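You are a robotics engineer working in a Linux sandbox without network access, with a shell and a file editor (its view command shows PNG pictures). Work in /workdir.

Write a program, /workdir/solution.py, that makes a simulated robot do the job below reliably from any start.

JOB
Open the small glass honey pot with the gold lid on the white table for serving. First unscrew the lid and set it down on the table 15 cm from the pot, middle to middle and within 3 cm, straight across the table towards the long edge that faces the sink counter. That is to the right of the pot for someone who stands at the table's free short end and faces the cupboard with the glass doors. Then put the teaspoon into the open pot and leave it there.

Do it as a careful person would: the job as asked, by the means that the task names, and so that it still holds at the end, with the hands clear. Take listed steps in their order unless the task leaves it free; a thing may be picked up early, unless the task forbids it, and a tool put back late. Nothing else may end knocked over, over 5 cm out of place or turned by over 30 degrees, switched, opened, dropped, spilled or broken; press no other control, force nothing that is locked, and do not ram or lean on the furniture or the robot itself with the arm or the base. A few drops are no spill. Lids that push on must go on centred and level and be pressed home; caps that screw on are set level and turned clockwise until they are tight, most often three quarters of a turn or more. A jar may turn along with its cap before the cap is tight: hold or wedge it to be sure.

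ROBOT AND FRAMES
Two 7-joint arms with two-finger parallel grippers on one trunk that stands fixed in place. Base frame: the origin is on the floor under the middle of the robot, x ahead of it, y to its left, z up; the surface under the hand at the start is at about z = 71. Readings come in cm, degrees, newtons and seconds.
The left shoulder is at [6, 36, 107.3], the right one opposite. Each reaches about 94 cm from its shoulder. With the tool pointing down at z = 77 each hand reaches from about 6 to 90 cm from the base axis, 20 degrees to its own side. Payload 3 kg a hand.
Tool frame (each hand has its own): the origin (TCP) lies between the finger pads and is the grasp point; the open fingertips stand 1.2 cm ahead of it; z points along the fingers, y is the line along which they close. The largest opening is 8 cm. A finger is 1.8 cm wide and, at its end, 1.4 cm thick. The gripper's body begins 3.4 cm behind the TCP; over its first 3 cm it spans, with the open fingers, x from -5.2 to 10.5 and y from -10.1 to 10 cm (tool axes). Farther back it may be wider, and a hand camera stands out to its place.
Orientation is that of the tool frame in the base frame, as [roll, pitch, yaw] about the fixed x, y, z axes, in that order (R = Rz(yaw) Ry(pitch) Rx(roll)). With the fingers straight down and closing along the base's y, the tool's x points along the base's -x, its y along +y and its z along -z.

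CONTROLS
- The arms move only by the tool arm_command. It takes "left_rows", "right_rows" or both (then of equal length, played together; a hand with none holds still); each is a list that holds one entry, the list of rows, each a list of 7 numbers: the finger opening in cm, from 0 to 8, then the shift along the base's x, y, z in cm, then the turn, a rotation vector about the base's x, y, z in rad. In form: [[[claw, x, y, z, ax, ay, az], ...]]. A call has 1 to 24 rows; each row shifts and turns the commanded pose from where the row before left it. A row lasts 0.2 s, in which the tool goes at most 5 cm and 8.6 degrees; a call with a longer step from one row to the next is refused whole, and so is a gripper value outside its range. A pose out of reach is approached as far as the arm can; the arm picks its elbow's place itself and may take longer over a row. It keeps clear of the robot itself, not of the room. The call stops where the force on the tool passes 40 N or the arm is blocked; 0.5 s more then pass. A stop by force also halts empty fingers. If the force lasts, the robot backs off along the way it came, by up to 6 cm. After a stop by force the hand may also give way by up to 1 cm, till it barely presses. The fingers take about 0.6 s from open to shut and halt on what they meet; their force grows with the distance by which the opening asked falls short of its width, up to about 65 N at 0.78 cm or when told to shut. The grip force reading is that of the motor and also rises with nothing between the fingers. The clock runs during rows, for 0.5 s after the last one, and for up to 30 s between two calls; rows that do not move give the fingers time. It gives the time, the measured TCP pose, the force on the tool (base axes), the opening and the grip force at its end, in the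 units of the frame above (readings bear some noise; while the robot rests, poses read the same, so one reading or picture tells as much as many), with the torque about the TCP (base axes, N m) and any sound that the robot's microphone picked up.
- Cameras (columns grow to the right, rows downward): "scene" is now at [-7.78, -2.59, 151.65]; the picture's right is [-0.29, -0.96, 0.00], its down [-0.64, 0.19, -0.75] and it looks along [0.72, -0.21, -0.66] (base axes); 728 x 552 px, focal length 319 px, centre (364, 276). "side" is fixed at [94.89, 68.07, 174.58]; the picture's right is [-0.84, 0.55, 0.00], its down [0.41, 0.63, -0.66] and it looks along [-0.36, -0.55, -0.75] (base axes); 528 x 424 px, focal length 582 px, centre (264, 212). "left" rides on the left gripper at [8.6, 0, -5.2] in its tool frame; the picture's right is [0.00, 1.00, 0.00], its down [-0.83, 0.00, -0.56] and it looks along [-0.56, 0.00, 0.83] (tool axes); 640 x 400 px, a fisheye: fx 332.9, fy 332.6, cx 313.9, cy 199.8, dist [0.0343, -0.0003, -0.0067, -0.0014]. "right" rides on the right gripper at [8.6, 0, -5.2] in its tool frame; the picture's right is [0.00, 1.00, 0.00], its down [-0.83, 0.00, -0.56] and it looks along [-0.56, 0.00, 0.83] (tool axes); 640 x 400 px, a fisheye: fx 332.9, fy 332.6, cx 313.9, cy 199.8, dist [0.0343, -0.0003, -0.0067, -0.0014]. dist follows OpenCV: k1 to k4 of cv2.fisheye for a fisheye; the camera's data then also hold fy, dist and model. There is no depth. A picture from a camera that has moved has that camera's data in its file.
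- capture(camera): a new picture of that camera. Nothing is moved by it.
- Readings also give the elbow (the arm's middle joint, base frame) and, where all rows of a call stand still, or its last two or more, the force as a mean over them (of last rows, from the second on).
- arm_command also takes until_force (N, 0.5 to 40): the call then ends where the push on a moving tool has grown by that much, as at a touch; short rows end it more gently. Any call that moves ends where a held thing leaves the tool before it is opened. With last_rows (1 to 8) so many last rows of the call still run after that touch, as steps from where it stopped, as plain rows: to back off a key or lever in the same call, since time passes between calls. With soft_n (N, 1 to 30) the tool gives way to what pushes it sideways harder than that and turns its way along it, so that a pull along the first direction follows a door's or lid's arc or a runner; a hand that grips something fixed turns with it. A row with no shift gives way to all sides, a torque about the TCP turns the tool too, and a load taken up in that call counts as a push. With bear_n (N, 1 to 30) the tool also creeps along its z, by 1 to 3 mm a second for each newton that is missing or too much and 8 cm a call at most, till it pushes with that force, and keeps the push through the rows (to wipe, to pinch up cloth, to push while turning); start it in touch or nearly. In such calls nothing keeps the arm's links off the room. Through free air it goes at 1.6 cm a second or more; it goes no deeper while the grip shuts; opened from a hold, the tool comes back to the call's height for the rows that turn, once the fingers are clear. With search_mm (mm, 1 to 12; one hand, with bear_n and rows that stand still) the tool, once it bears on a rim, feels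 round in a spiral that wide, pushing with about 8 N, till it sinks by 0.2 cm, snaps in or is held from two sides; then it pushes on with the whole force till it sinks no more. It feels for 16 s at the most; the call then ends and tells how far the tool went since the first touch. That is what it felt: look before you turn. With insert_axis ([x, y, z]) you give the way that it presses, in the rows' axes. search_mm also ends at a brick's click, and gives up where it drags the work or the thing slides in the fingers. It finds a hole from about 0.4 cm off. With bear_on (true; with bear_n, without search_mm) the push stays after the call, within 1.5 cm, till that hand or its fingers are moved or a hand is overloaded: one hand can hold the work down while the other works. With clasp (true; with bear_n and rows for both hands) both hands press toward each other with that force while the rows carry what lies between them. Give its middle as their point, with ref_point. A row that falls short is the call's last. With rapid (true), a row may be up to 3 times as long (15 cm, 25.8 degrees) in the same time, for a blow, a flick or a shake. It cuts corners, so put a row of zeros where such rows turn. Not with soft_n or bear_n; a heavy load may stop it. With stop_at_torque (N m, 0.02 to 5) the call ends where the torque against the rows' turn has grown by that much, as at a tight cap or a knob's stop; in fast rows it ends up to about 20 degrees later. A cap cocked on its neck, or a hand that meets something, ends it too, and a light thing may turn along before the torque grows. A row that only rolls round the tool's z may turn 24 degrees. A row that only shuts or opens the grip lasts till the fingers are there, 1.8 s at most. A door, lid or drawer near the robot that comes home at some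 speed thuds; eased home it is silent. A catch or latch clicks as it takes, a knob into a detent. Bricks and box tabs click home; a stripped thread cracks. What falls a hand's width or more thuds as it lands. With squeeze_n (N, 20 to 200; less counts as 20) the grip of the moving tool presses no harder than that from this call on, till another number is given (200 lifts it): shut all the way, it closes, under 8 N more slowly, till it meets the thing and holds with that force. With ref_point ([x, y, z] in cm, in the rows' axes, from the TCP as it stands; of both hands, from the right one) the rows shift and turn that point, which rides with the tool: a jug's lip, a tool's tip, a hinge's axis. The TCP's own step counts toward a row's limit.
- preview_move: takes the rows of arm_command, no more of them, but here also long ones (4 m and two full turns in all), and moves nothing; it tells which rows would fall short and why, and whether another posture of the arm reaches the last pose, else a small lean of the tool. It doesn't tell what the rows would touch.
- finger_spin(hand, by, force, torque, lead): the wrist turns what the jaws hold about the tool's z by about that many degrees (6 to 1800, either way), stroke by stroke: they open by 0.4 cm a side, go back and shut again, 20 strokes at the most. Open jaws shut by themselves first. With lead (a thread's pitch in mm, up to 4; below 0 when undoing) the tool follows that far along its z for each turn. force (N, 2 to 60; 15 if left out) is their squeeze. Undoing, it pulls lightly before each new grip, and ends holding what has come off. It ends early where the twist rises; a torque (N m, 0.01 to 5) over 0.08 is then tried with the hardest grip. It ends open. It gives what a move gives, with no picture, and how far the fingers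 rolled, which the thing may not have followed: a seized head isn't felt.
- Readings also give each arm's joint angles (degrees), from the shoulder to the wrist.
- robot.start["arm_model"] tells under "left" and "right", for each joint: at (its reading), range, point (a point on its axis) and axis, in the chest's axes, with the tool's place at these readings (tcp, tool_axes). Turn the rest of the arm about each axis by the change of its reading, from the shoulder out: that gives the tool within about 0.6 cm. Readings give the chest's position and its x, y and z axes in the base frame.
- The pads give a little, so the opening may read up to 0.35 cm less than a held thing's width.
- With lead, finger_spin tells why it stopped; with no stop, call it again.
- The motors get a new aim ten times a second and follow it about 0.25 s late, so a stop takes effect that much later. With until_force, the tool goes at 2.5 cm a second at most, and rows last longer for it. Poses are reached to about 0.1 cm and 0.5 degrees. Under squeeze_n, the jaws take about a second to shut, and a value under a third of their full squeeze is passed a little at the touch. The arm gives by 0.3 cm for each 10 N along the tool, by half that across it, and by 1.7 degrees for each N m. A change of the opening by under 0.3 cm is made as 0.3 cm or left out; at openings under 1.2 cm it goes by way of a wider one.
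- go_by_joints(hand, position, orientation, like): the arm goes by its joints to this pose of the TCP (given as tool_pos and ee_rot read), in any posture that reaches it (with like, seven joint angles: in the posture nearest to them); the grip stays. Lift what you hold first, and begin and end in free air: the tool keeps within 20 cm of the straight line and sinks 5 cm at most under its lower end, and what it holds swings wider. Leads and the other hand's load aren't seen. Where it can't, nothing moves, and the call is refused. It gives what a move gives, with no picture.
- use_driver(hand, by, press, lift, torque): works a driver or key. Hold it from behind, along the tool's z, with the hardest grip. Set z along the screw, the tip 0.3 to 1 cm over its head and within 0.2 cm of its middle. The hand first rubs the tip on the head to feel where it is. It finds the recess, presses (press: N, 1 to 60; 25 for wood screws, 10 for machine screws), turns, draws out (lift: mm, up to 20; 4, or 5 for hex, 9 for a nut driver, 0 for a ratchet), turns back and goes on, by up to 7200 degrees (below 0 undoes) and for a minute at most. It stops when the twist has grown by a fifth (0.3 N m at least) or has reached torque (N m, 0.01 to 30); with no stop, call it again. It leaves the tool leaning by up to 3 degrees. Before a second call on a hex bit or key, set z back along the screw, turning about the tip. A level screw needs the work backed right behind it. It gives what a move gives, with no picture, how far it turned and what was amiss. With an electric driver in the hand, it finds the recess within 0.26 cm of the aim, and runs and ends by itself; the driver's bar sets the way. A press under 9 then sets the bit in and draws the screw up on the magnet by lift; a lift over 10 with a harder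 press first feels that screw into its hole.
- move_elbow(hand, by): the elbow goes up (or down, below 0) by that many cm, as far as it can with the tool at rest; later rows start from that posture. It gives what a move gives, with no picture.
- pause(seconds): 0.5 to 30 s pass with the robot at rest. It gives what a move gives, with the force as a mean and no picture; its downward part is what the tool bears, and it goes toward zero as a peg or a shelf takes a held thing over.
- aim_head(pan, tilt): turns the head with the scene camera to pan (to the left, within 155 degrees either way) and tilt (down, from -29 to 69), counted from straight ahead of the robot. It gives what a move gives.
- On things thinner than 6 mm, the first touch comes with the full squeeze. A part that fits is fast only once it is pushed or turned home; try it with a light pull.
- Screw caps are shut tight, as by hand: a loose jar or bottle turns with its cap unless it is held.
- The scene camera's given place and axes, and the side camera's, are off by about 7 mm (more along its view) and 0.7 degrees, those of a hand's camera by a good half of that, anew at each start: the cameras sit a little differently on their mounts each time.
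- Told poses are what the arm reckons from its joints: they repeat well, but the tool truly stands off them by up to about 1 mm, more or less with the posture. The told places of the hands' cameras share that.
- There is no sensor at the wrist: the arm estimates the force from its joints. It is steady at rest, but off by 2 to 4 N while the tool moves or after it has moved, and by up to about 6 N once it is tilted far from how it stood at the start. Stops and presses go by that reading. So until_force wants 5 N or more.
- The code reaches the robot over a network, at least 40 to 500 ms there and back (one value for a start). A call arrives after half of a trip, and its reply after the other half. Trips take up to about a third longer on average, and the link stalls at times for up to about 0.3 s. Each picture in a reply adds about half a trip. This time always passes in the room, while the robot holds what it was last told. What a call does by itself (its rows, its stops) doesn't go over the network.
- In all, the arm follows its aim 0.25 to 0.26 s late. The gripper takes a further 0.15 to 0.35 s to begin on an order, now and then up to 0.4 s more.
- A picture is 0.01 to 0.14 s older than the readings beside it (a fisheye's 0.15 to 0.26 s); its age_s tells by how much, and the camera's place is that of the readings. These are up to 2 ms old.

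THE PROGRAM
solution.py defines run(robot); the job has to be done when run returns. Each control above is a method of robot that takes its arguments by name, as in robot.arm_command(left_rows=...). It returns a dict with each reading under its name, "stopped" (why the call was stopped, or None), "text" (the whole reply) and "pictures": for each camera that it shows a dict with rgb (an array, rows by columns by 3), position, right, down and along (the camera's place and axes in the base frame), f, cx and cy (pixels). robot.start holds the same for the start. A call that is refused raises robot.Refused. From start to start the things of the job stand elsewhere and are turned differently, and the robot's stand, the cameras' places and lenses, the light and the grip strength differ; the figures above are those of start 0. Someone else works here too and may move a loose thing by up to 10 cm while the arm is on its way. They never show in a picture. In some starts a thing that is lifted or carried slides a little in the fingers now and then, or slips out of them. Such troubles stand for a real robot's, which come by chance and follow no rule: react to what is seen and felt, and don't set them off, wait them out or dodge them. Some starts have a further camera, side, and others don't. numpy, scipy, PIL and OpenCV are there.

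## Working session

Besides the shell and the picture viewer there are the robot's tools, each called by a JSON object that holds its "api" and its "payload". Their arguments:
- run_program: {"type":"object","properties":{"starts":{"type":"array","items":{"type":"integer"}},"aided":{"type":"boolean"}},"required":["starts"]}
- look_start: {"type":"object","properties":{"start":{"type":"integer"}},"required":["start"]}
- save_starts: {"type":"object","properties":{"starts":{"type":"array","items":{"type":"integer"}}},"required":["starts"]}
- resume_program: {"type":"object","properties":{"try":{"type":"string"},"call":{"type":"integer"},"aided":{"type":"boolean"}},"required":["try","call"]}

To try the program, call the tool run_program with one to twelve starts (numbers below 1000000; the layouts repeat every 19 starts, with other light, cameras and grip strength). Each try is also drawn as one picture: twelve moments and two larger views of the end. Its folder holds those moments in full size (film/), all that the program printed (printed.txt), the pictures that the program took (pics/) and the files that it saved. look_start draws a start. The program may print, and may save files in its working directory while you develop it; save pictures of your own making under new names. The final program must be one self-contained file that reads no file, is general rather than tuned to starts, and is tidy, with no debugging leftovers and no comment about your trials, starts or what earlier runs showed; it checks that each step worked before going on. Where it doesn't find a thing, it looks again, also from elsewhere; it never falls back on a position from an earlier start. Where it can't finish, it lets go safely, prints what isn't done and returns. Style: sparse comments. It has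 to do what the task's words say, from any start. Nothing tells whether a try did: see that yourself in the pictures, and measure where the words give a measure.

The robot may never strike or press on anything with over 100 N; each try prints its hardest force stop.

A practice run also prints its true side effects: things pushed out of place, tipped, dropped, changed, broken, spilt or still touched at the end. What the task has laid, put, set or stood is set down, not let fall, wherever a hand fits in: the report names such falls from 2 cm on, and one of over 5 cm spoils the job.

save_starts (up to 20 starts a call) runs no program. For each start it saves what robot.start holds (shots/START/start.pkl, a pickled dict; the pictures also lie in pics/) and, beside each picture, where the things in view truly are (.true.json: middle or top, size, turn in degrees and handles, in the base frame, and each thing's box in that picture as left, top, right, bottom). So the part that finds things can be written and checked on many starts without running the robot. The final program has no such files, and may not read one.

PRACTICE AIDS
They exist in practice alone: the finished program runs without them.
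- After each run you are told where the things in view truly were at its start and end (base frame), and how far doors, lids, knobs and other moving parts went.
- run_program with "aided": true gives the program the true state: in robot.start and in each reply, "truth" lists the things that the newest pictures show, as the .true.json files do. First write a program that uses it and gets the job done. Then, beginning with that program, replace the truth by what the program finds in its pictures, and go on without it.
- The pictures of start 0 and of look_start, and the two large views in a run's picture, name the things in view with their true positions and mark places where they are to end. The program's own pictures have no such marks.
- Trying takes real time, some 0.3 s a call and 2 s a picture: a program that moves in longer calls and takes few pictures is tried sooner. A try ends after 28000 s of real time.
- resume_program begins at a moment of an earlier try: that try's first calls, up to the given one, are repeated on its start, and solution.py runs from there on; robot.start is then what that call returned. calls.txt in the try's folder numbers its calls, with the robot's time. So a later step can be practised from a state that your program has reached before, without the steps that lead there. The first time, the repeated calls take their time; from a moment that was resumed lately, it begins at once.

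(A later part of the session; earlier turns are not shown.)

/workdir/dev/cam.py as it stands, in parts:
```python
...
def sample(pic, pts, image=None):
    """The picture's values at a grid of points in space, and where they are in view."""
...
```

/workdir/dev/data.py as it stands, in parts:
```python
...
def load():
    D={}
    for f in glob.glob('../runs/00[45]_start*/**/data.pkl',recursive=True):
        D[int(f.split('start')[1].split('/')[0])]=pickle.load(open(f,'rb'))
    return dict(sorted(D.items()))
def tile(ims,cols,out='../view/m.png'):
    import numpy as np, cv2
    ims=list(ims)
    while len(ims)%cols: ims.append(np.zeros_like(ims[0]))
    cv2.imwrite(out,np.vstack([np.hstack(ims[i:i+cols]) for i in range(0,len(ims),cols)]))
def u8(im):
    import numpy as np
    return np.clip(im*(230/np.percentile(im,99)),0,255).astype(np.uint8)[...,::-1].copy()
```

```bash
cd /workdir/dev && ls -la && cat base.py cam.py see1.py
```

```text
total 88
drwxr-xr-x 2 agent agent 4096 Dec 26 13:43 .
drwxr-xr-x 8 agent agent 4096 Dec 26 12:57 ..
-rw-r--r-- 1 agent agent 5174 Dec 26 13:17 base.py
-rw-r--r-- 1 agent agent 1810 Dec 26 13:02 cam.py
-rw-r--r-- 1 agent agent  589 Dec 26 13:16 data.py
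-rw-r--r-- 1 agent agent 1238 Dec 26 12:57 exp1.py
-rw-r--r-- 1 agent agent 3114 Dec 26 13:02 exp2.py
-rw-r--r-- 1 agent agent 1452 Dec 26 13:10 exp3.py
-rw-r--r-- 1 agent agent 2277 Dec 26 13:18 exp4.py
-rw-r--r-- 1 agent agent 2299 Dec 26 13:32 exp5.py
-rw-r--r-- 1 agent agent 1874 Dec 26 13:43 exp6.py
-rw-r--r-- 1 agent agent  917 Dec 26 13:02 fing_test.py
-rw-r--r-- 1 agent agent 1022 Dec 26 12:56 ik_test.py
-rw-r--r-- 1 agent agent  823 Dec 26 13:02 ik_test2.py
-rw-r--r-- 1 agent agent  699 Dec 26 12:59 mont.py
-rw-r--r-- 1 agent agent 5352 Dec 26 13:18 see1.py
-rw-r--r-- 1 agent agent  420 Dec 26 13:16 t1.py
-rw-r--r-- 1 agent agent 1289 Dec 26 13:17 t2.py
-rw-r--r-- 1 agent agent  908 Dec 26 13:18 t3.py
-rw-r--r-- 1 agent agent 1671 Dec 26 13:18 t4.py
import math
import time
import numpy as np
import cv2
from scipy.optimize import least_squares
from scipy.spatial.transform import Rotation as Rot

UP = np.array([0.0, 0.0, 1.0])


def unit(v):
    v = np.asarray(v, float)
    return v / np.linalg.norm(v)


def heading(deg):
    return np.array([math.cos(math.radians(deg)), math.sin(math.radians(deg)), 0.0])


def tool_frame(azimuth, lean, flip=False):
    """Fingers lean from straight down towards the azimuth and close level. The camera
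    is on the lower side, or with flip on the upper one."""
    h, a = heading(azimuth), math.radians(lean)
    z = h * math.sin(a) - UP * math.cos(a)
    y = np.cross(UP, h) * (-1 if flip else 1)
    return np.column_stack([np.cross(y, z), y, z])


class Arm:
    def __init__(self, start, side):
        m = start["arm_model"][side]
        axes = np.array(start["chest axes"], float).T
        origin = np.array(start["chest position"], float)
        self.q0 = np.radians(m["at"])
        self.lim = np.radians(m["range"])
        self.point = np.array(m["point"], float) @ axes.T + origin
        self.axis = np.array([unit(a) for a in np.array(m["axis"], float) @ axes.T])
        self.tcp = axes @ np.array(m["tcp"], float) + origin
        self.R0 = Rot.from_matrix(axes @ np.array(m["tool_axes"], float).T).as_matrix()
        self.K = np.array([np.cross(np.eye(3), a) for a in self.axis])
        self.K2 = self.K @ self.K

    def fk(self, q):
        """q: (n, 7) radians. Gives TCP, tool axes, joint points and joint axes."""
        d = np.atleast_2d(q) - self.q0
        n = len(d)
        R, t = np.tile(np.eye(3), (n, 1, 1)), np.zeros((n, 3))
        pts, axs = np.empty((n, 7, 3)), np.empty((n, 7, 3))
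        for j in range(7):
            pts[:, j] = R @ self.point[j] + t
            axs[:, j] = R @ self.axis[j]
            R = R @ (np.eye(3) + np.sin(d[:, j])[:, None, None] * self.K[j]
                     + (1 - np.cos(d[:, j]))[:, None, None] * self.K2[j])
            t = pts[:, j] - R @ self.point[j]
        return R @ self.tcp + t, R @ self.R0, pts, axs

    def ik(self, p, R, seeds, margin=6.0, steps=60):
        q = np.array(np.atleast_2d(seeds), float)
        lo, hi = self.lim[:, 0] + math.radians(margin), self.lim[:, 1] - math.radians(margin)
        lo[3] = math.radians(34)
        q = np.clip(q, lo, hi)
        for _ in range(steps):
            P, Q, pts, axs = self.fk(q)
            err = np.concatenate([(p - P) / 30, Rot.from_matrix(R @ Q.transpose(0, 2, 1)).as_rotvec()], 1)
            size = np.linalg.norm(err, axis=1)
            if size.max() < 1e-3:
                break
            J = np.concatenate([np.cross(axs, P[:, None] - pts) / 30, axs], 2).transpose(0, 2, 1)
            for _ in range(2):
                dq = (J.transpose(0, 2, 1) @ np.linalg.solve(J @ J.transpose(0, 2, 1) + 0.003 * np.eye(6), err[..., None]))[..., 0]
                J = J * ~(((q <= lo) & (dq < 0)) | ((q >= hi) & (dq > 0)))[:, None, :]
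            dq *= np.minimum(1, 0.4 / (np.abs(dq).max(1) + 1e-9))[:, None]
            q = np.clip(q + dq, lo, hi)
        return q, size < 4e-3


class Bot:
    def __init__(self, robot):
        self.robot = robot
        self.now = dict(robot.start)
        self.arm = {s: Arm(robot.start, s) for s in ("left", "right")}
        self.claw = {s: float(np.clip(self.now[s + "_gripper_width"], 0, 8)) for s in self.arm}

    def call(self, name, **args):
        reply = getattr(self.robot, name)(**args)
        self.now.update(reply)
        return reply

    def pos(self, s):
        return np.array(self.now[s + "_tool_pos"], float)

    def rot(self, s):
        return Rot.from_euler("xyz", self.now[s + "_ee_rot"], degrees=True).as_matrix()

    def joints(self, s):
        return np.radians(self.now[s + "_joint angles"])

    def rows(self, s, p=None, R=None, step=4.0, turn=8.0):
        shift = np.zeros(3) if p is None else np.asarray(p, float) - self.pos(s)
        spin = np.zeros(3) if R is None else Rot.from_matrix(R @ self.rot(s).T).as_rotvec()
        n = max(1, math.ceil(np.linalg.norm(shift) / step), math.ceil(np.degrees(np.linalg.norm(spin)) / turn))
        return [[self.claw[s], *map(float, shift / n), *map(float, spin / n)]] * n

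    def play(self, s, rows, **opts):
        for i in range(0, len(rows), 24):
            reply = self.call("arm_command", **{s + "_rows": [rows[i:i + 24]]}, **opts)
            if reply["stopped"]:
                break
        return reply

    def move(self, s, p=None, R=None, step=4.0, turn=8.0, **opts):
        return self.play(s, self.rows(s, p, R, step, turn), **opts)

    def grip(self, s, width, **opts):
        self.claw[s] = float(width)
        return self.play(s, [[self.claw[s], 0, 0, 0, 0, 0, 0]], **opts)

    def swing(self, s, p, R, q=None):
        like = {} if q is None else {"like": [float(a) for a in np.degrees(q)]}
        return self.call("go_by_joints", hand=s, position=[float(a) for a in p],
                         orientation=[float(a) for a in Rot.from_matrix(R).as_euler("xyz", degrees=True)], **like)

    def picture(self, camera):
        return self.call("capture", camera=camera)["pictures"][camera]


def project(pic, pts):
    d = np.asarray(pts, float) - pic["position"]
    x, y, z = d @ pic["right"], d @ pic["down"], d @ pic["along"]
    if pic.get("model") == "fisheye":
        r = np.maximum(np.hypot(x, y), 1e-9)
        t = np.minimum(np.arctan2(r, z), 1.45)
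        k = pic["dist"]
        s = t * (1 + k[0] * t ** 2 + k[1] * t ** 4 + k[2] * t ** 6 + k[3] * t ** 8) / r
    else:
        s = 1 / np.maximum(z, 1e-3)
    return np.stack([pic["cx"] + pic["f"] * x * s, pic["cy"] + pic.get("fy", pic["f"]) * y * s], -1)


def rays(pic, px):
    px = np.asarray(px, float)
    x, y = (px[..., 0] - pic["cx"]) / pic["f"], (px[..., 1] - pic["cy"]) / pic.get("fy", pic["f"])
    z = np.ones_like(x)
    if pic.get("model") == "fisheye":
        r = np.maximum(np.hypot(x, y), 1e-9)
        t, k = r.copy(), pic["dist"]
        for _ in range(8):
            t = r / (1 + k[0] * t ** 2 + k[1] * t ** 4 + k[2] * t ** 6 + k[3] * t ** 8)
        x, y, z = x * np.sin(t) / r, y * np.sin(t) / r, np.cos(t)
    d = x[..., None] * pic["right"] + y[..., None] * pic["down"] + z[..., None] * pic["along"]
    return d / np.linalg.norm(d, axis=-1, keepdims=True)


def on_level(pic, px, z):
    d = rays(pic, px)
    return pic["position"] + d * ((z - pic["position"][2]) / np.minimum(d[..., 2], -1e-3))[..., None]


def sample(pic, pts, image=None):
    """The picture's values at a grid of points in space, and where they are in view."""
    image = pic["rgb"] if image is None else image
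    px = project(pic, pts).astype(np.float32)
    h, w = image.shape[:2]
    seen = (px[..., 0] > 1) & (px[..., 0] < w - 2) & (px[..., 1] > 1) & (px[..., 1] < h - 2)
    px = np.clip(px, -5, 5000)
    return cv2.remap(image.astype(np.float32), px[..., 0], px[..., 1], cv2.INTER_LINEAR, borderMode=cv2.BORDER_REPLICATE), seen


TABLE = 71.0
POT_R, POT_H, POT_FLOOR = 3.5, 9.6, 0.4
LID_R, LID_H, LID_TOP = 2.87, 1.36, 9.9
PAD_Y, PAD_Z = 4.97, 1.17


def blur(image, sigma):
    return cv2.GaussianBlur(image, (0, 0), sigma)


def disc(radius):
    return cv2.getStructuringElement(cv2.MORPH_ELLIPSE, (2 * int(radius) + 1,) * 2)


def peak(values, i):
    a, b, c = values[i - 1:i + 2]
    return i + float(np.clip(0.5 * (a - c) / min(a - 2 * b + c, -1e-9), -1, 1))


def shifted(pic, origin, axes, error):
    """The picture with its camera moved by a mounting error given in the tool's axes."""
    turn = axes @ Rot.from_rotvec(error[3:]).as_matrix() @ axes.T
    moved = {k: turn @ np.asarray(pic[k], float) for k in ("right", "down", "along")}
    return {**pic, **moved, "position": pic["position"] + axes @ error[:3]}


def mount_error(shots):
    """How a hand's camera sits, from the outer tip corners of the open black pads.
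    shots: (picture, TCP, tool axes), with different backgrounds."""
    cell = 0.025
    ys, zs = np.arange(-7.5, 7.5, cell), np.arange(3.6, -2.2, -cell)
    plane = np.stack(np.broadcast_arrays(0.9, ys[None], zs[:, None]), -1)
    views = [sample(pic, p + plane @ R.T)[0].max(2) / np.percentile(pic["rgb"], 90) for pic, p, R in shots]
    light = np.log(blur(np.mean(views, 0), 1.5) + 0.08)
    corners = []
    for sign in (-1, 1):
        img = light if sign > 0 else light[:, ::-1].copy()
        box = lambda w, h, dx, dy: np.roll(cv2.blur(img, (w, h)), (-dy, -dx), (0, 1))
        top = box(25, 5, -14, -4) - box(25, 5, -14, 4)
        edge = box(5, 45, 4, 25) - box(5, 45, -4, 25)
        score = np.minimum(top, edge) + 0.3 * (top + edge) - 0.3 * box(25, 45, -14, 25)
        score[:, np.abs(ys - PAD_Y) > 1.3] = -9
        score[np.abs(zs - PAD_Z) > 1.7] = -9
        r, c = np.unravel_index(score.argmax(), score.shape)
        if min(top[r, c], edge[r, c]) < 0.2:
            return None
        flat = np.exp(img)
        down = -np.gradient(flat[r - 8:r + 9, c - 26:c - 4].mean(1))
        out = np.gradient(flat[r + 6:r + 45, c - 8:c + 9].mean(0))
        r, c = r - 8 + peak(down, 3 + down[3:-3].argmax()), c - 8 + peak(out, 3 + out[3:-3].argmax())
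        y = ys[0] + c * cell
        corners.append([0.9, y if sign > 0 else -y - cell, zs[0] - r * cell])
    pic, p, R = shots[-1]
    seen = project(pic, p + np.array(corners) @ R.T)
    true = p + np.array([[0.9, -PAD_Y, PAD_Z], [0.9, PAD_Y, PAD_Z]]) @ R.T
    spread = np.array([0.25] * 3 + [0.005] * 3)
    fit = least_squares(lambda e: np.r_[(project(shifted(pic, p, R, e * spread), true) - seen).ravel() / 0.4, e], np.zeros(6))
    mount_error.last = corners, fit.cost
    return fit.x * spread if fit.cost < 25 else None


def balanced(pic):
    """Colours as parts of the white table's."""
    rgb = blur(pic["rgb"].astype(np.float32), 0.7)
    flat = rgb[::4, ::4].reshape(-1, 3)
    light = flat.sum(1)
    bright = flat[(light >= np.percentile(light, 80)) & (light <= np.percentile(light, 97))]
    return rgb / np.median(bright, 0)


def gold(pic):
    r, g, b = np.moveaxis(balanced(pic), 2, 0)
    yellow = (g - b) / (g + 0.1)
    return (yellow > 0.3) & (g > 0.58 * r) & (g < 1.0 * r), yellow


def lid_outline(centre):
    t = np.linspace(0, 2 * np.pi, 72, endpoint=False)
    ring = np.stack([np.cos(t), np.sin(t), 0 * t], 1)
    return centre + np.concatenate([ring * LID_R - UP * LID_H / 2, ring * LID_R + UP * (LID_H / 2 - 0.1),
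                                    ring * (LID_R - 0.12) + UP * LID_H / 2])


def lids(pic):
    """Gold patches with the outline of a level lid: (middle, misfit in cm, size in pixels, refit at a given height)."""
    mask, _ = gold(pic)
    mask = cv2.morphologyEx(mask.astype(np.uint8), cv2.MORPH_CLOSE, disc(2))
    found = []
    angles = np.linspace(0, 2 * np.pi, 32, endpoint=False)
    ways = np.stack([np.cos(angles), np.sin(angles)])
    for contour in cv2.findContours(mask, cv2.RETR_EXTERNAL, cv2.CHAIN_APPROX_NONE)[0]:
        px = contour[:, 0].astype(float)
        if cv2.contourArea(contour) < 60 or px.min() < 1 or (px.max(0) > np.array(mask.shape[::-1]) - 2).any():
            continue
        body = np.zeros_like(mask)
        cv2.drawContours(body, [contour], -1, 1, -1)
        size = math.sqrt(cv2.contourArea(cv2.convexHull(contour)))
        if size > 40:
            body = cv2.morphologyEx(body, cv2.MORPH_OPEN, disc(2))
        px = np.argwhere(body > cv2.erode(body, disc(1)))[:, ::-1]
        if len(px) < 10:
            continue
        d = rays(pic, px)
        ahead = unit(d.mean(0))
        across = unit(np.cross(ahead, pic["down"]))
        basis = np.stack([across, np.cross(ahead, across)], 1)
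        extent = lambda d: ((d @ basis / (d @ ahead)[:, None]) @ ways).max(0)
        seen = extent(d) + 1.25 / pic["f"]
        far = LID_R / (seen[:16] + seen[16:]).max() * 2

        def fit(z=None, seen=seen, extent=extent, far=far, ahead=ahead):
            place = lambda v: v if z is None else np.append(v, z)
            start = pic["position"] + ahead * far
            res = least_squares(lambda v: (extent(lid_outline(place(v)) - pic["position"]) - seen) * far,
                                start if z is None else start[:2], loss="soft_l1", f_scale=0.05)
            return place(res.x), float(np.abs(res.fun).mean())

        found.append((*fit(), size, fit))
    return found
```

```bash
cd /workdir/dev && cat data.py t2.py t4.py mont.py; ls ../runs | head -80; nproc; free -g
```

```text
import pickle, glob
def load():
    D={}
    for f in glob.glob('../runs/00[45]_start*/**/data.pkl',recursive=True):
        D[int(f.split('start')[1].split('/')[0])]=pickle.load(open(f,'rb'))
    return dict(sorted(D.items()))
def tile(ims,cols,out='../view/m.png'):
    import numpy as np, cv2
    ims=list(ims)
    while len(ims)%cols: ims.append(np.zeros_like(ims[0]))
    cv2.imwrite(out,np.vstack([np.hstack(ims[i:i+cols]) for i in range(0,len(ims),cols)]))
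def u8(im):
    import numpy as np
    return np.clip(im*(230/np.percentile(im,99)),0,255).astype(np.uint8)[...,::-1].copy()
for f in ('base','cam','see1'): exec(open(f+'.py').read())
from data import *
np.set_printoptions(precision=2,suppress=True,linewidth=200)
D=load()
def pose(n,h): return np.array(n[h+'_tool_pos']), Rot.from_euler('xyz',n[h+'_ee_rot'],degrees=True).as_matrix()
C=[];E=[];E2=[]
for s,d in D.items():
    err={}
    for h in ('left','right'):
        shots=[(d['start']['pictures'][h],*pose(d['start'],h)),(d['a'+h],*pose(d['now_a'],h))]
        err[h]=mount_error(shots)
        if err[h] is None: print(s,h,'FAIL'); err[h]=np.zeros(6); continue
        c,cost=mount_error.last; C.append([(c[1][1]-c[0][1])/2,(c[0][2]+c[1][2])/2,cost])
    true=np.array(d['jar']['centre'])
    out=[]
    for h,pic,p,R in (d['lid'],('left',d['aleft'],*pose(d['now_a'],'left')),('right',d['aright'],*pose(d['now_a'],'right'))):
        pc=shifted(pic,p,R,err[h])
        L=[l for l in lids(pc) if np.linalg.norm(l[0]-true)<8]
        if not L: out.append('none'); continue
        l=min(L,key=lambda l:l[1]); c,m=l[3](80.2)
        out.append(f'{l[0]-true} {l[1]:.2f} {(c-true)[:2]} {m:.2f}')
        if pic is d['lid'][1]: E.append(R.T@(l[0]-true)); E2.append(R.T@(c-true))
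    print(s,' | '.join(out))
print(np.mean(C,0),np.std(C,0),np.max(C,0)); print(np.mean(E,0),np.std(E,0),np.mean(E2,0),np.std(E2,0))
for f in ('base','cam','see1'): exec(open(f+'.py').read())
from data import *
D=load()
def pose(n,h): return np.array(n[h+'_tool_pos']), Rot.from_euler('xyz',n[h+'_ee_rot'],degrees=True).as_matrix()
ims=[]
for s,d in D.items():
    h,pic,p,R=d['sp']
    e=mount_error([(d['start']['pictures'][h],*pose(d['start'],h)),(d['a'+h],*pose(d['now_a'],h))])
    pc=shifted(pic,p,R,e); c=np.array(d['spoon']['centre']); a=heading(d['spoon']['yaw']); n=np.cross(UP,a)
    u,v=np.meshgrid(np.arange(-9,9,.04),np.arange(3,-3,-.04))
    im,_=sample(pc,c+u[...,None]*a+v[...,None]*n)
    im=u8(im)
    for k in (-7,0,7): cv2.drawMarker(im,(int((k+9)/.04),75),(0,0,255),0,5)
    dd=unit(c-pc['position'])
    cv2.putText(im,f'{s} {dd@a:.2f} {dd@n:.2f}',(5,15),0,.5,(0,255,0))
    ims.append(im)
tile(ims,4)
# profile from the side view
import json
for run,f,tag in (('002_start0','027_left',0),('002_start0','022_left',1)):
    pic={k:(np.array(v) if isinstance(v,list) else v) for k,v in json.load(open(f'../runs/{run}/pics/{f}.json')).items()}
    pic['rgb']=cv2.imread(f'../runs/{run}/pics/{f}.png')[...,::-1]
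    st=pickle.load(open('../shots/0/start.pkl','rb')); p,R=pose(st,'left'); e=mount_error([(st['pictures']['left'],p,R)])
    B=lambda q: np.column_stack([q['right'],q['down'],q['along']])
    R2=B(pic)@B(st['pictures']['left']).T@R
    pc=shifted(pic,p,R2,e)
    u,v=np.meshgrid(np.arange(-9,9,.02),np.arange(3,-2,-.02))
    im=u8(sample(pc,np.array([77.6,2.8,71])+u[...,None]*heading(83)+v[...,None]*UP)[0])
    for k in range(-7,8):
        for z in (0,1): cv2.drawMarker(im,(int((k+9)/.02),int((3-z)/.02)),(0,0,255),0,5)
    if tag==0: cv2.imwrite('../view/m2.png',im)
import sys, cv2, numpy as np
out, cols, scale = sys.argv[1], int(sys.argv[2]), float(sys.argv[3])
ims=[]
for f in sys.argv[4:]:
    im=cv2.imread(f)
    if ims: im=cv2.resize(im,ims[0].shape[1::-1],interpolation=cv2.INTER_AREA if im.shape[1]>ims[0].shape[1] else cv2.INTER_CUBIC)
    else: im=cv2.resize(im,None,fx=scale,fy=scale,interpolation=cv2.INTER_CUBIC if scale>1 else cv2.INTER_AREA)
    im=np.clip(im*(235/np.percentile(im,99.5)),0,255).astype(np.uint8)
    cv2.putText(im,'/'.join(f.split('/')[-3::2]),(5,15),0,0.5,(0,255,0),1)
    ims.append(im)
while len(ims)%cols: ims.append(np.zeros_like(ims[0]))
cv2.imwrite(out,np.vstack([np.hstack(ims[i:i+cols]) for i in range(0,len(ims),cols)]))
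002_start0
003_start0
004_start19
004_start20
004_start21
004_start22
004_start23
004_start24
004_start25
004_start26
004_start27
004_start28
005_start29
005_start30
005_start31
005_start32
005_start33
005_start34
005_start35
005_start36
005_start37
006_start5
007_start100
007_start24
007_start43
007_start5
007_start62
007_start81
008_start119
008_start138
008_start16
008_start23
008_start25
008_start35
008_start4
008_start6
009_start138
009_start24
009_start43
009_start5
009_start81
2
               total        used        free      shared  buff/cache   available
Mem:               3           0           3           0           0           3
Swap:              0           0           0
```

```bash
cd /workdir/dev && cat exp2.py exp5.py exp6.py; cat ../runs/003_start0/printed.txt | head -50; cat ../start0/pics/000_scene.json | head -40
```

```text
def thing(b, name):
    for t in b.now.get("truth", []):
        if t["name"] == name and "centre" in t:
            return t

def show(b, tag, r=None):
    n = b.now
    print(tag, r and r["stopped"], *[f"\n    {s} {n[s+'_tool_pos']} F {n[s+'_contact_force']} T {n[s+'_wrist_torque']} w {n[s+'_gripper_width']} g {n[s+'_gripper_force']} q {n[s+'_joint angles']}" for s in ("left", "right")])
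    print("   ", [(k, t["centre"], t["yaw"], t["tilt"]) for k in ("honey jar", "lid", "teaspoon") for t in [thing(b, k)] if t], [(k, v) for k, v in (r or {}).items() if "sound" in k or "hear" in k])

def posture(b, s, p, R):
    a = b.arm[s]
    q, ok = a.ik(np.array(p), R, np.random.default_rng(0).uniform(a.lim[:, 0], a.lim[:, 1], (200, 7)))
    P, Q, pts, axs = a.fk(q)
    marg = np.degrees(np.minimum(q - a.lim[:, 0], a.lim[:, 1] - q).min(1))
    good = ok & (pts[:, 4, 2] > p[2] + 4) & (pts[:, 3, 2] > 100) & (q[:, 1] > 0)
    return q[np.argmax(np.where(good, marg - 0.2 * np.degrees(np.abs(q[:, 2])), -99))]

def run(robot):
    np.set_printoptions(precision=2, suppress=True)
    b = Bot(robot)
    c = np.array(thing(b, "lid")["centre"]); c[2] = 0
    az = 75
    Rh = tool_frame(az, 86, True)
    ph = c + UP * 76.4 - heading(az) * 0.3
    pre = ph - heading(az) * 10
    q = posture(b, "right", pre + UP * 18, Rh)
    print(np.degrees(q))
    show(b, "swing", b.swing("right", pre + UP * 18, Rh, q))
    show(b, "down", b.move("right", pre + UP * 3, Rh))
    b.picture("right")
    show(b, "down", b.move("right", pre, Rh, step=1.5))
    show(b, "in", b.move("right", ph - heading(az) * 4.5, Rh, step=1.5))
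    b.picture("right")
    show(b, "in", b.move("right", ph, Rh, until_force=8, step=1))
    show(b, "grip", b.grip("right", 0))
    pl = c + UP * 80.9
    a0 = az - 180 - 20
    show(b, "above", b.move("left", pl + UP * 14, tool_frame(a0, 30)))
    b.picture("left")
    show(b, "above", b.move("left", pl + UP * 4, tool_frame(a0, 30)))
    b.picture("left")
    for da in (-60, -40, -20, 20, 40, 60, 80):
        b2 = robot.preview_move(left_rows=[[[8, 0, 0, -4, 0, 0, 0], [8, 0, 0, 0, 0, 0, math.radians(da)]]])
        print(da, b2["text"])
    show(b, "at", b.move("left", pl, tool_frame(a0, 30), until_force=8, step=1))
    for k in range(12):
        show(b, "grip", b.grip("left", 0))
        if k == 0:
            for j in (1, 2, 3):
                show(b, "turn", b.move("left", None, tool_frame(a0 + 2 * j, 30), turn=1))
        r = b.move("left", pl + UP * 0.04, tool_frame(a0 + 60, 30), turn=5)
        show(b, "turn", r)
        if k == 0:
            print(r["text"])
        r = b.move("left", pl + UP * 1.5, tool_frame(a0 + 60, 30), step=0.25, until_force=8)
        show(b, "pull", r)
        if not r["stopped"]:
            break
        b.move("left", pl + UP * 0.04, tool_frame(a0 + 60, 30))
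        b.grip("left", 7.6)
        pl = pl + UP * 0.04
        b.move("left", pl, tool_frame(a0, 30))
    b.picture("left"); b.picture("right")
    b.move("left", pl + UP * 12, tool_frame(a0 + 60, 30))
    b.picture("left"); b.picture("right"); b.picture("scene")
    show(b, "end")

def thing(b, name):
    for t in b.now.get("truth", []):
        if t["name"] == name and "centre" in t:
            return t

def run(robot):
    np.set_printoptions(precision=2, suppress=True)
    b = Bot(robot)
    s = "right"
    b.move("left", [50, 35, 105])
    first = True
    log = open("log.txt", "w")
    for lean, u, sq in ((35, -3.6, 200), (35, -3.6, 25), (0, 0.8, 200), (0, 0.8, 25), (35, -3.6, 25), (35, -3.6, 200)):
        t = thing(b, "teaspoon")
        if not t: break
        c, az = np.array(t["centre"]), t["yaw"]
        if abs(az - 40) > 70 or c[2] < 70: break
        R = tool_frame(az, lean, True)
        g = c + heading(az) * u; g[2] = TABLE
        p = g - R @ [-0.9 if lean else 0, 0, 1.2]
        if first:
            q, ok = b.arm[s].ik(p + UP * 15, R, np.radians([[30, 20, 10, 110, 0, 50, -170]]))
            b.swing(s, p + UP * 15, R, q[0]); b.picture("scene")
            first = False
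        b.claw[s] = 2.6
        b.move(s, p + UP * 4, R)
        b.move(s, p + UP * 0.4, R, step=1.5)
        b.move(s, p - UP * 0.8, R, step=0.1, until_force=6)
        p = b.pos(s)
        b.grip(s, 0, squeeze_n=sq)
        loc = lambda: b.rot(s).T @ (np.array(thing(b, "teaspoon")["centre"]) - b.pos(s))
        last, t0 = loc(), b.now["clock"]
        msg = f"lean {lean} sq {sq} g {b.now[s + '_gripper_force']} w {b.now[s + '_gripper_width']} t {t0}"
        home = np.array([57, -3, p[2]])
        Rh = tool_frame(45, lean, True)
        R2 = tool_frame(0, lean, True)
        for k, (pp, RR) in enumerate([(p + UP * 2, R), (p + UP * 6, R), (p + UP * 12, R), (home + UP * 18, Rh), (home + UP * 18, R2), (home + UP * 18, tool_frame(0, lean - 45, True)),
                       (home + UP * 18, tool_frame(0, lean - 70, True)), (home + UP * 18, R2), (home + UP * 10, Rh), (home + UP * 1, Rh), (home + UP * 0.1, Rh)]):
            r = b.move(s, pp, RR)
            now = loc()
            if np.linalg.norm(now - last) > 0.2:
                msg += f" | {k} dt {b.now['clock'] - t0:.1f} d {now - last} w {b.now[s + '_gripper_width']} {'STOP' if r['stopped'] else ''} z {b.pos(s)[2]}"
            last = now
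            if b.now[s + "_gripper_width"] < 0.1: break
        print(msg, file=log)
        b.grip(s, 2.6)
        b.move(s, b.pos(s) + UP * 6, R)
    log.close()

def thing(b, name):
    for t in b.now.get("truth", []):
        if t["name"] == name and "centre" in t:
            return t

def run(robot):
    np.set_printoptions(precision=2, suppress=True)
    b = Bot(robot)
    s = "left"
    log = open("log.txt", "w")
    b.move("right", [45, -35, 105])
    c = np.array(thing(b, "lid")["centre"]); c[2] = 0
    az = -45
    R = tool_frame(az, 86, True)
    q, ok = b.arm[s].ik(c + UP * 98 - heading(az) * 8, R, np.radians([[10, 50, 10, 80, 135, 55, 10]]))
    b.swing(s, c + UP * 98 - heading(az) * 8, R, q[0]); b.picture("scene")
    holding = False
    for k in range(10):
        if not holding:
            t = thing(b, "honey jar")
            if t["tilt"] > 10: break
            c = np.array(t["centre"]); c[2] = 76.5
            b.claw[s] = 8
            b.move(s, c - heading(az) * 7.5, R, step=2)
            c = np.array(thing(b, "honey jar")["centre"]); c[2] = 76.5
            b.move(s, c - heading(az) * 7.5, R, step=2)
            b.move(s, c - heading(az) * 0.3, R, step=1.5)
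            print("grip", b.grip(s, 0)["stopped"], b.now[s + "_gripper_width"], b.pos(s), b.now[s + "_joint angles"], file=log)
            b.move(s, b.pos(s) + UP * 0.4)
            holding = True
        goal, az = ([68, -4, 76.9], -70) if k % 2 == 0 else ([84, 0, 76.9], -45)
        R = tool_frame(az, 86, True)
        t0 = b.now["clock"]
        r = b.move(s, goal, R, step=1.6)
        t = thing(b, "honey jar")
        print(k, round(b.now["clock"] - t0, 1), r["stopped"] and r["stopped"][:70], b.pos(s), b.now[s + "_gripper_width"], b.now[s + "_contact_force"], t["centre"], t["yaw"], t["tilt"], b.rot(s).T @ (t["centre"] - b.pos(s)), file=log)
        if b.now[s + "_gripper_width"] < 6.5 or r["stopped"]:
            holding = False
            b.grip(s, 8)
            b.move(s, b.pos(s) - b.rot(s)[:, 2] * 5)
    log.close()
[ 17.1   22.52   3.18 128.36 119.33  69.2   24.53]
swing None 
    left [48.11, 31.39, 102.0] F [0.5, 0.0, -0.6] T [-0.05, 0.12, 0.05] w 8.0 g 0.1 q [2.9, -17.7, 3.2, 145.8, 1.3, 51.9, 5.3] 
    right [57.54, -1.86, 94.39] F [1.9, -0.3, -0.6] T [-0.17, 0.1, 0.69] w 8.0 g 0.1 q [17.4, 22.5, 2.9, 128.4, 119.5, 69.4, 24.6]
    [('honey jar', [60.2, 8.1, 75.8], -135.0, 0), ('lid', [60.2, 8.1, 80.2], -135.0, 0), ('teaspoon', [77.6, 2.8, 71.7], 83.0, 0)] []
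down None 
    left [48.1, 31.38, 102.01] F [0.6, -0.7, -0.5] T [0.14, 0.13, 0.05] w 8.0 g 0.0 q [2.9, -17.7, 3.2, 145.8, 1.2, 51.9, 5.3] 
    right [57.54, -1.84, 79.36] F [1.6, -1.1, -1.1] T [-0.1, 0.0, 0.68] w 8.0 g 0.1 q [17.3, 45.1, 1.8, 118.5, 121.3, 76.4, 13.3]
    [('honey jar', [60.2, 8.1, 75.8], -135.0, 0), ('lid', [60.2, 8.1, 80.2], -135.0, 0), ('teaspoon', [77.6, 2.8, 71.7], 83.0, 0)] []
down None 
    left [48.09, 31.4, 102.0] F [0.4, -1.0, -0.2] T [0.19, 0.06, 0.11] w 8.0 g 0.1 q [2.9, -17.7, 3.2, 145.8, 1.3, 51.9, 5.3] 
    right [57.54, -1.86, 76.48] F [1.0, -1.5, -0.3] T [-0.16, 0.03, 0.48] w 8.0 g 0.0 q [17.2, 49.4, 1.8, 115.8, 121.3, 76.6, 11.9]
    [('honey jar', [60.2, 8.1, 75.8], -135.0, 0), ('lid', [60.2, 8.1, 80.2], -135.0, 0), ('teaspoon', [77.6, 2.8, 71.7], 83.0, 0)] []
in None 
    left [48.1, 31.41, 102.0] F [0.2, -1.0, -0.2] T [0.16, 0.06, 0.14] w 8.0 g 0.0 q [2.9, -17.7, 3.2, 145.8, 1.3, 51.9, 5.3] 
    right [58.87, 3.49, 76.41] F [-0.1, -0.8, -1.8] T [-0.03, -0.23, 0.3] w 8.0 g 0.0 q [19.9, 52.4, 4.6, 109.0, 124.5, 72.0, 13.2]
    [('honey jar', [60.2, 8.1, 75.8], -135.0, 0), ('lid', [60.2, 8.1, 80.2], -135.0, 0), ('teaspoon', [77.6, 2.8, 71.7], 83.0, 0)] []
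in None 
    left [48.1, 31.4, 102.0] F [0.2, -0.9, -0.3] T [0.18, 0.05, 0.15] w 8.0 g 0.0 q [2.9, -17.7, 3.2, 145.8, 1.3, 51.9, 5.3] 
    right [60.15, 7.81, 76.31] F [2.1, -0.9, -0.2] T [-0.15, -0.2, 0.56] w 8.0 g 0.0 q [22.3, 55.6, 6.5, 102.1, 126.5, 67.8, 14.7]
    [('honey jar', [60.2, 8.1, 75.8], -135.0, 0), ('lid', [60.2, 8.1, 80.2], -135.0, 0), ('teaspoon', [77.6, 2.8, 71.7], 83.0, 0)] []
grip None 
    left [48.1, 31.4, 102.0] F [0.3, -0.9, -0.2] T [0.14, 0.05, 0.14] w 8.0 g 0.1 q [2.9, -17.7, 3.2, 145.8, 1.3, 51.9, 5.3] 
    right [60.16, 7.79, 76.33] F [2.4, -0.9, -0.5] T [-0.11, -0.18, 0.58] w 6.91 g 64.8 q [22.3, 55.5, 6.5, 102.1, 126.5, 67.8, 14.6]
    [('honey jar', [60.2, 8.1, 75.8], -135.0, 0), ('lid', [60.2, 8.1, 80.2], -135.0, 0), ('teaspoon', [77.6, 2.8, 71.7], 83.0, 0)] []
above None 
    left [60.23, 8.07, 94.91] F [1.1, 1.0, 0.7] T [-0.05, 0.3, 0.13] w 8.0 g 0.0 q [14.3, 23.3, 6.2, 106.2, 30.1, 62.6, -121.9] 
    right [60.15, 7.79, 76.33] F [2.1, 0.1, 0.4] T [-0.18, -0.05, 0.52] w 6.91 g 64.5 q [22.3, 55.6, 6.5, 102.1, 126.5, 67.8, 14.6]
    [('honey jar', [60.2, 8.1, 75.8], -135.0, 0), ('lid', [60.2, 8.1, 80.3], -135.0, 0), ('teaspoon', [77.6, 2.8, 71.7], 83.0, 0)] []
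above None 
    left [60.3, 8.04, 85.02] F [1.0, -0.2, -0.3] T [-0.31, 0.15, 0.03] w 8.0 g 0.0 q [13.8, 33.0, 7.6, 106.8, 31.8, 53.0, -126.8] 
    right [60.15, 7.79, 76.33] F [0.9, -0.1, 1.0] T [-0.17, -0.08, 0.52] w 6.91 g 64.9 q [22.2, 55.6, 6.5, 102.1, 126.5, 67.8, 14.6]
    [('honey jar', [60.2, 8.1, 75.8], -135.0, 0), ('lid', [60.2, 8.1, 80.2], -135.0, 0), ('teaspoon', [77.6, 2.8, 71.7], 83.0, 0)] []
-60 every row is in reach
-40 every row is in reach
-20 every row is in reach
20 every row is in reach
40 every row is in reach
60 every row is in reach
80 every row is in reach
at None 
    left [60.16, 8.08, 80.79] F [0.4, 0.4, 1.1] T [0.01, 0.01, 0.22] w 8.0 g 0.1 q [15.0, 37.8, 6.5, 105.6, 33.3, 50.4, -129.0] 
    right [60.15, 7.79, 76.32] F [1.9, 0.0, 0.1] T [-0.16, -0.08, 0.55] w 6.91 g 64.5 q [22.2, 55.6, 6.5, 102.1, 126.5, 67.8, 14.6]
    [('honey jar', [60.2, 8.1, 75.8], -135.0, 0), ('lid', [60.2, 8.1, 80.2], -135.0, 0), ('teaspoon', [77.6, 2.8, 71.7], 83.0, 0)] []
grip None 
    left [60.18, 8.07, 80.82] F [1.3, -0.1, 1.2] T [-0.01, 0.15, 0.2] w 5.83 g 65.0 q [15.0, 37.7, 6.5, 105.6, 33.3, 50.3, -128.9] 
    right [60.12, 7.81, 76.32] F [-0.1, 0.6, -0.7] T [-0.11, -0.1, 0.55] w 6.91 g 64.3 q [22.3, 55.5, 6.5, 102.1, 126.4, 67.8, 14.6]
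    [('honey jar', [60.2, 8.1, 75.8], -135.0, 0), ('lid', [60.2, 8.1, 80.3], -135.0, 0), ('teaspoon', [77.6, 2.8, 71.7], 83.0, 0)] []
turn None 
    left [60.17, 8.07, 80.83] F [1.3, -0.3, 0.9] T [-0.02, 0.23, -0.26] w 5.83 g 64.9 q [15.0, 37.5, 6.6, 106.2, 33.8, 49.6, -128.7] 
{"position": [-7.78, -2.59, 151.65], "right": [-0.2871, -0.9579, 0.0], "down": [-0.6359, 0.1906, -0.7479], "along": [0.7164, -0.2147, -0.6638], "f": 319.4, "cx": 364.0, "cy": 276.0, "age_s": 0.034}
```

View /workdir/start0/pics/000_scene.png

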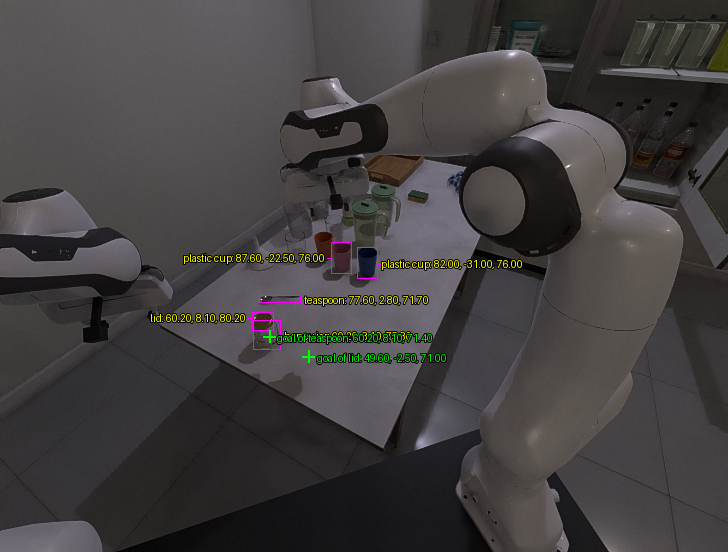

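```bash
cd /workdir/dev && cat > t5.py <<'EOF'
for f in ('base','cam','see1'): exec(open(f+'.py').read())
from data import *
import sys
D=load()
def pose(n,h): return np.array(n[h+'_tool_pos']), Rot.from_euler('xyz',n[h+'_ee_rot'],degrees=True).as_matrix()
ims=[]
x,y=np.meshgrid(np.arange(140,20,-.3),np.arange(60,-60,-.3),indexing='ij')
G=np.stack([x,y,0*x+71],-1)
for s in map(int,sys.argv[1:]):
    d=D[s]
    for k in ('aleft','aright','ascene'):
        pic=d[k]
        im,seen=sample(pic,G); im=u8(im*seen[...,None])
        cv2.putText(im,f'{s} {k}',(5,15),0,.5,(0,255,0))
        ims.append(im)
tile(ims,3)
EOF
python3 t5.py 19 22 36
```

```text
(no output)
```

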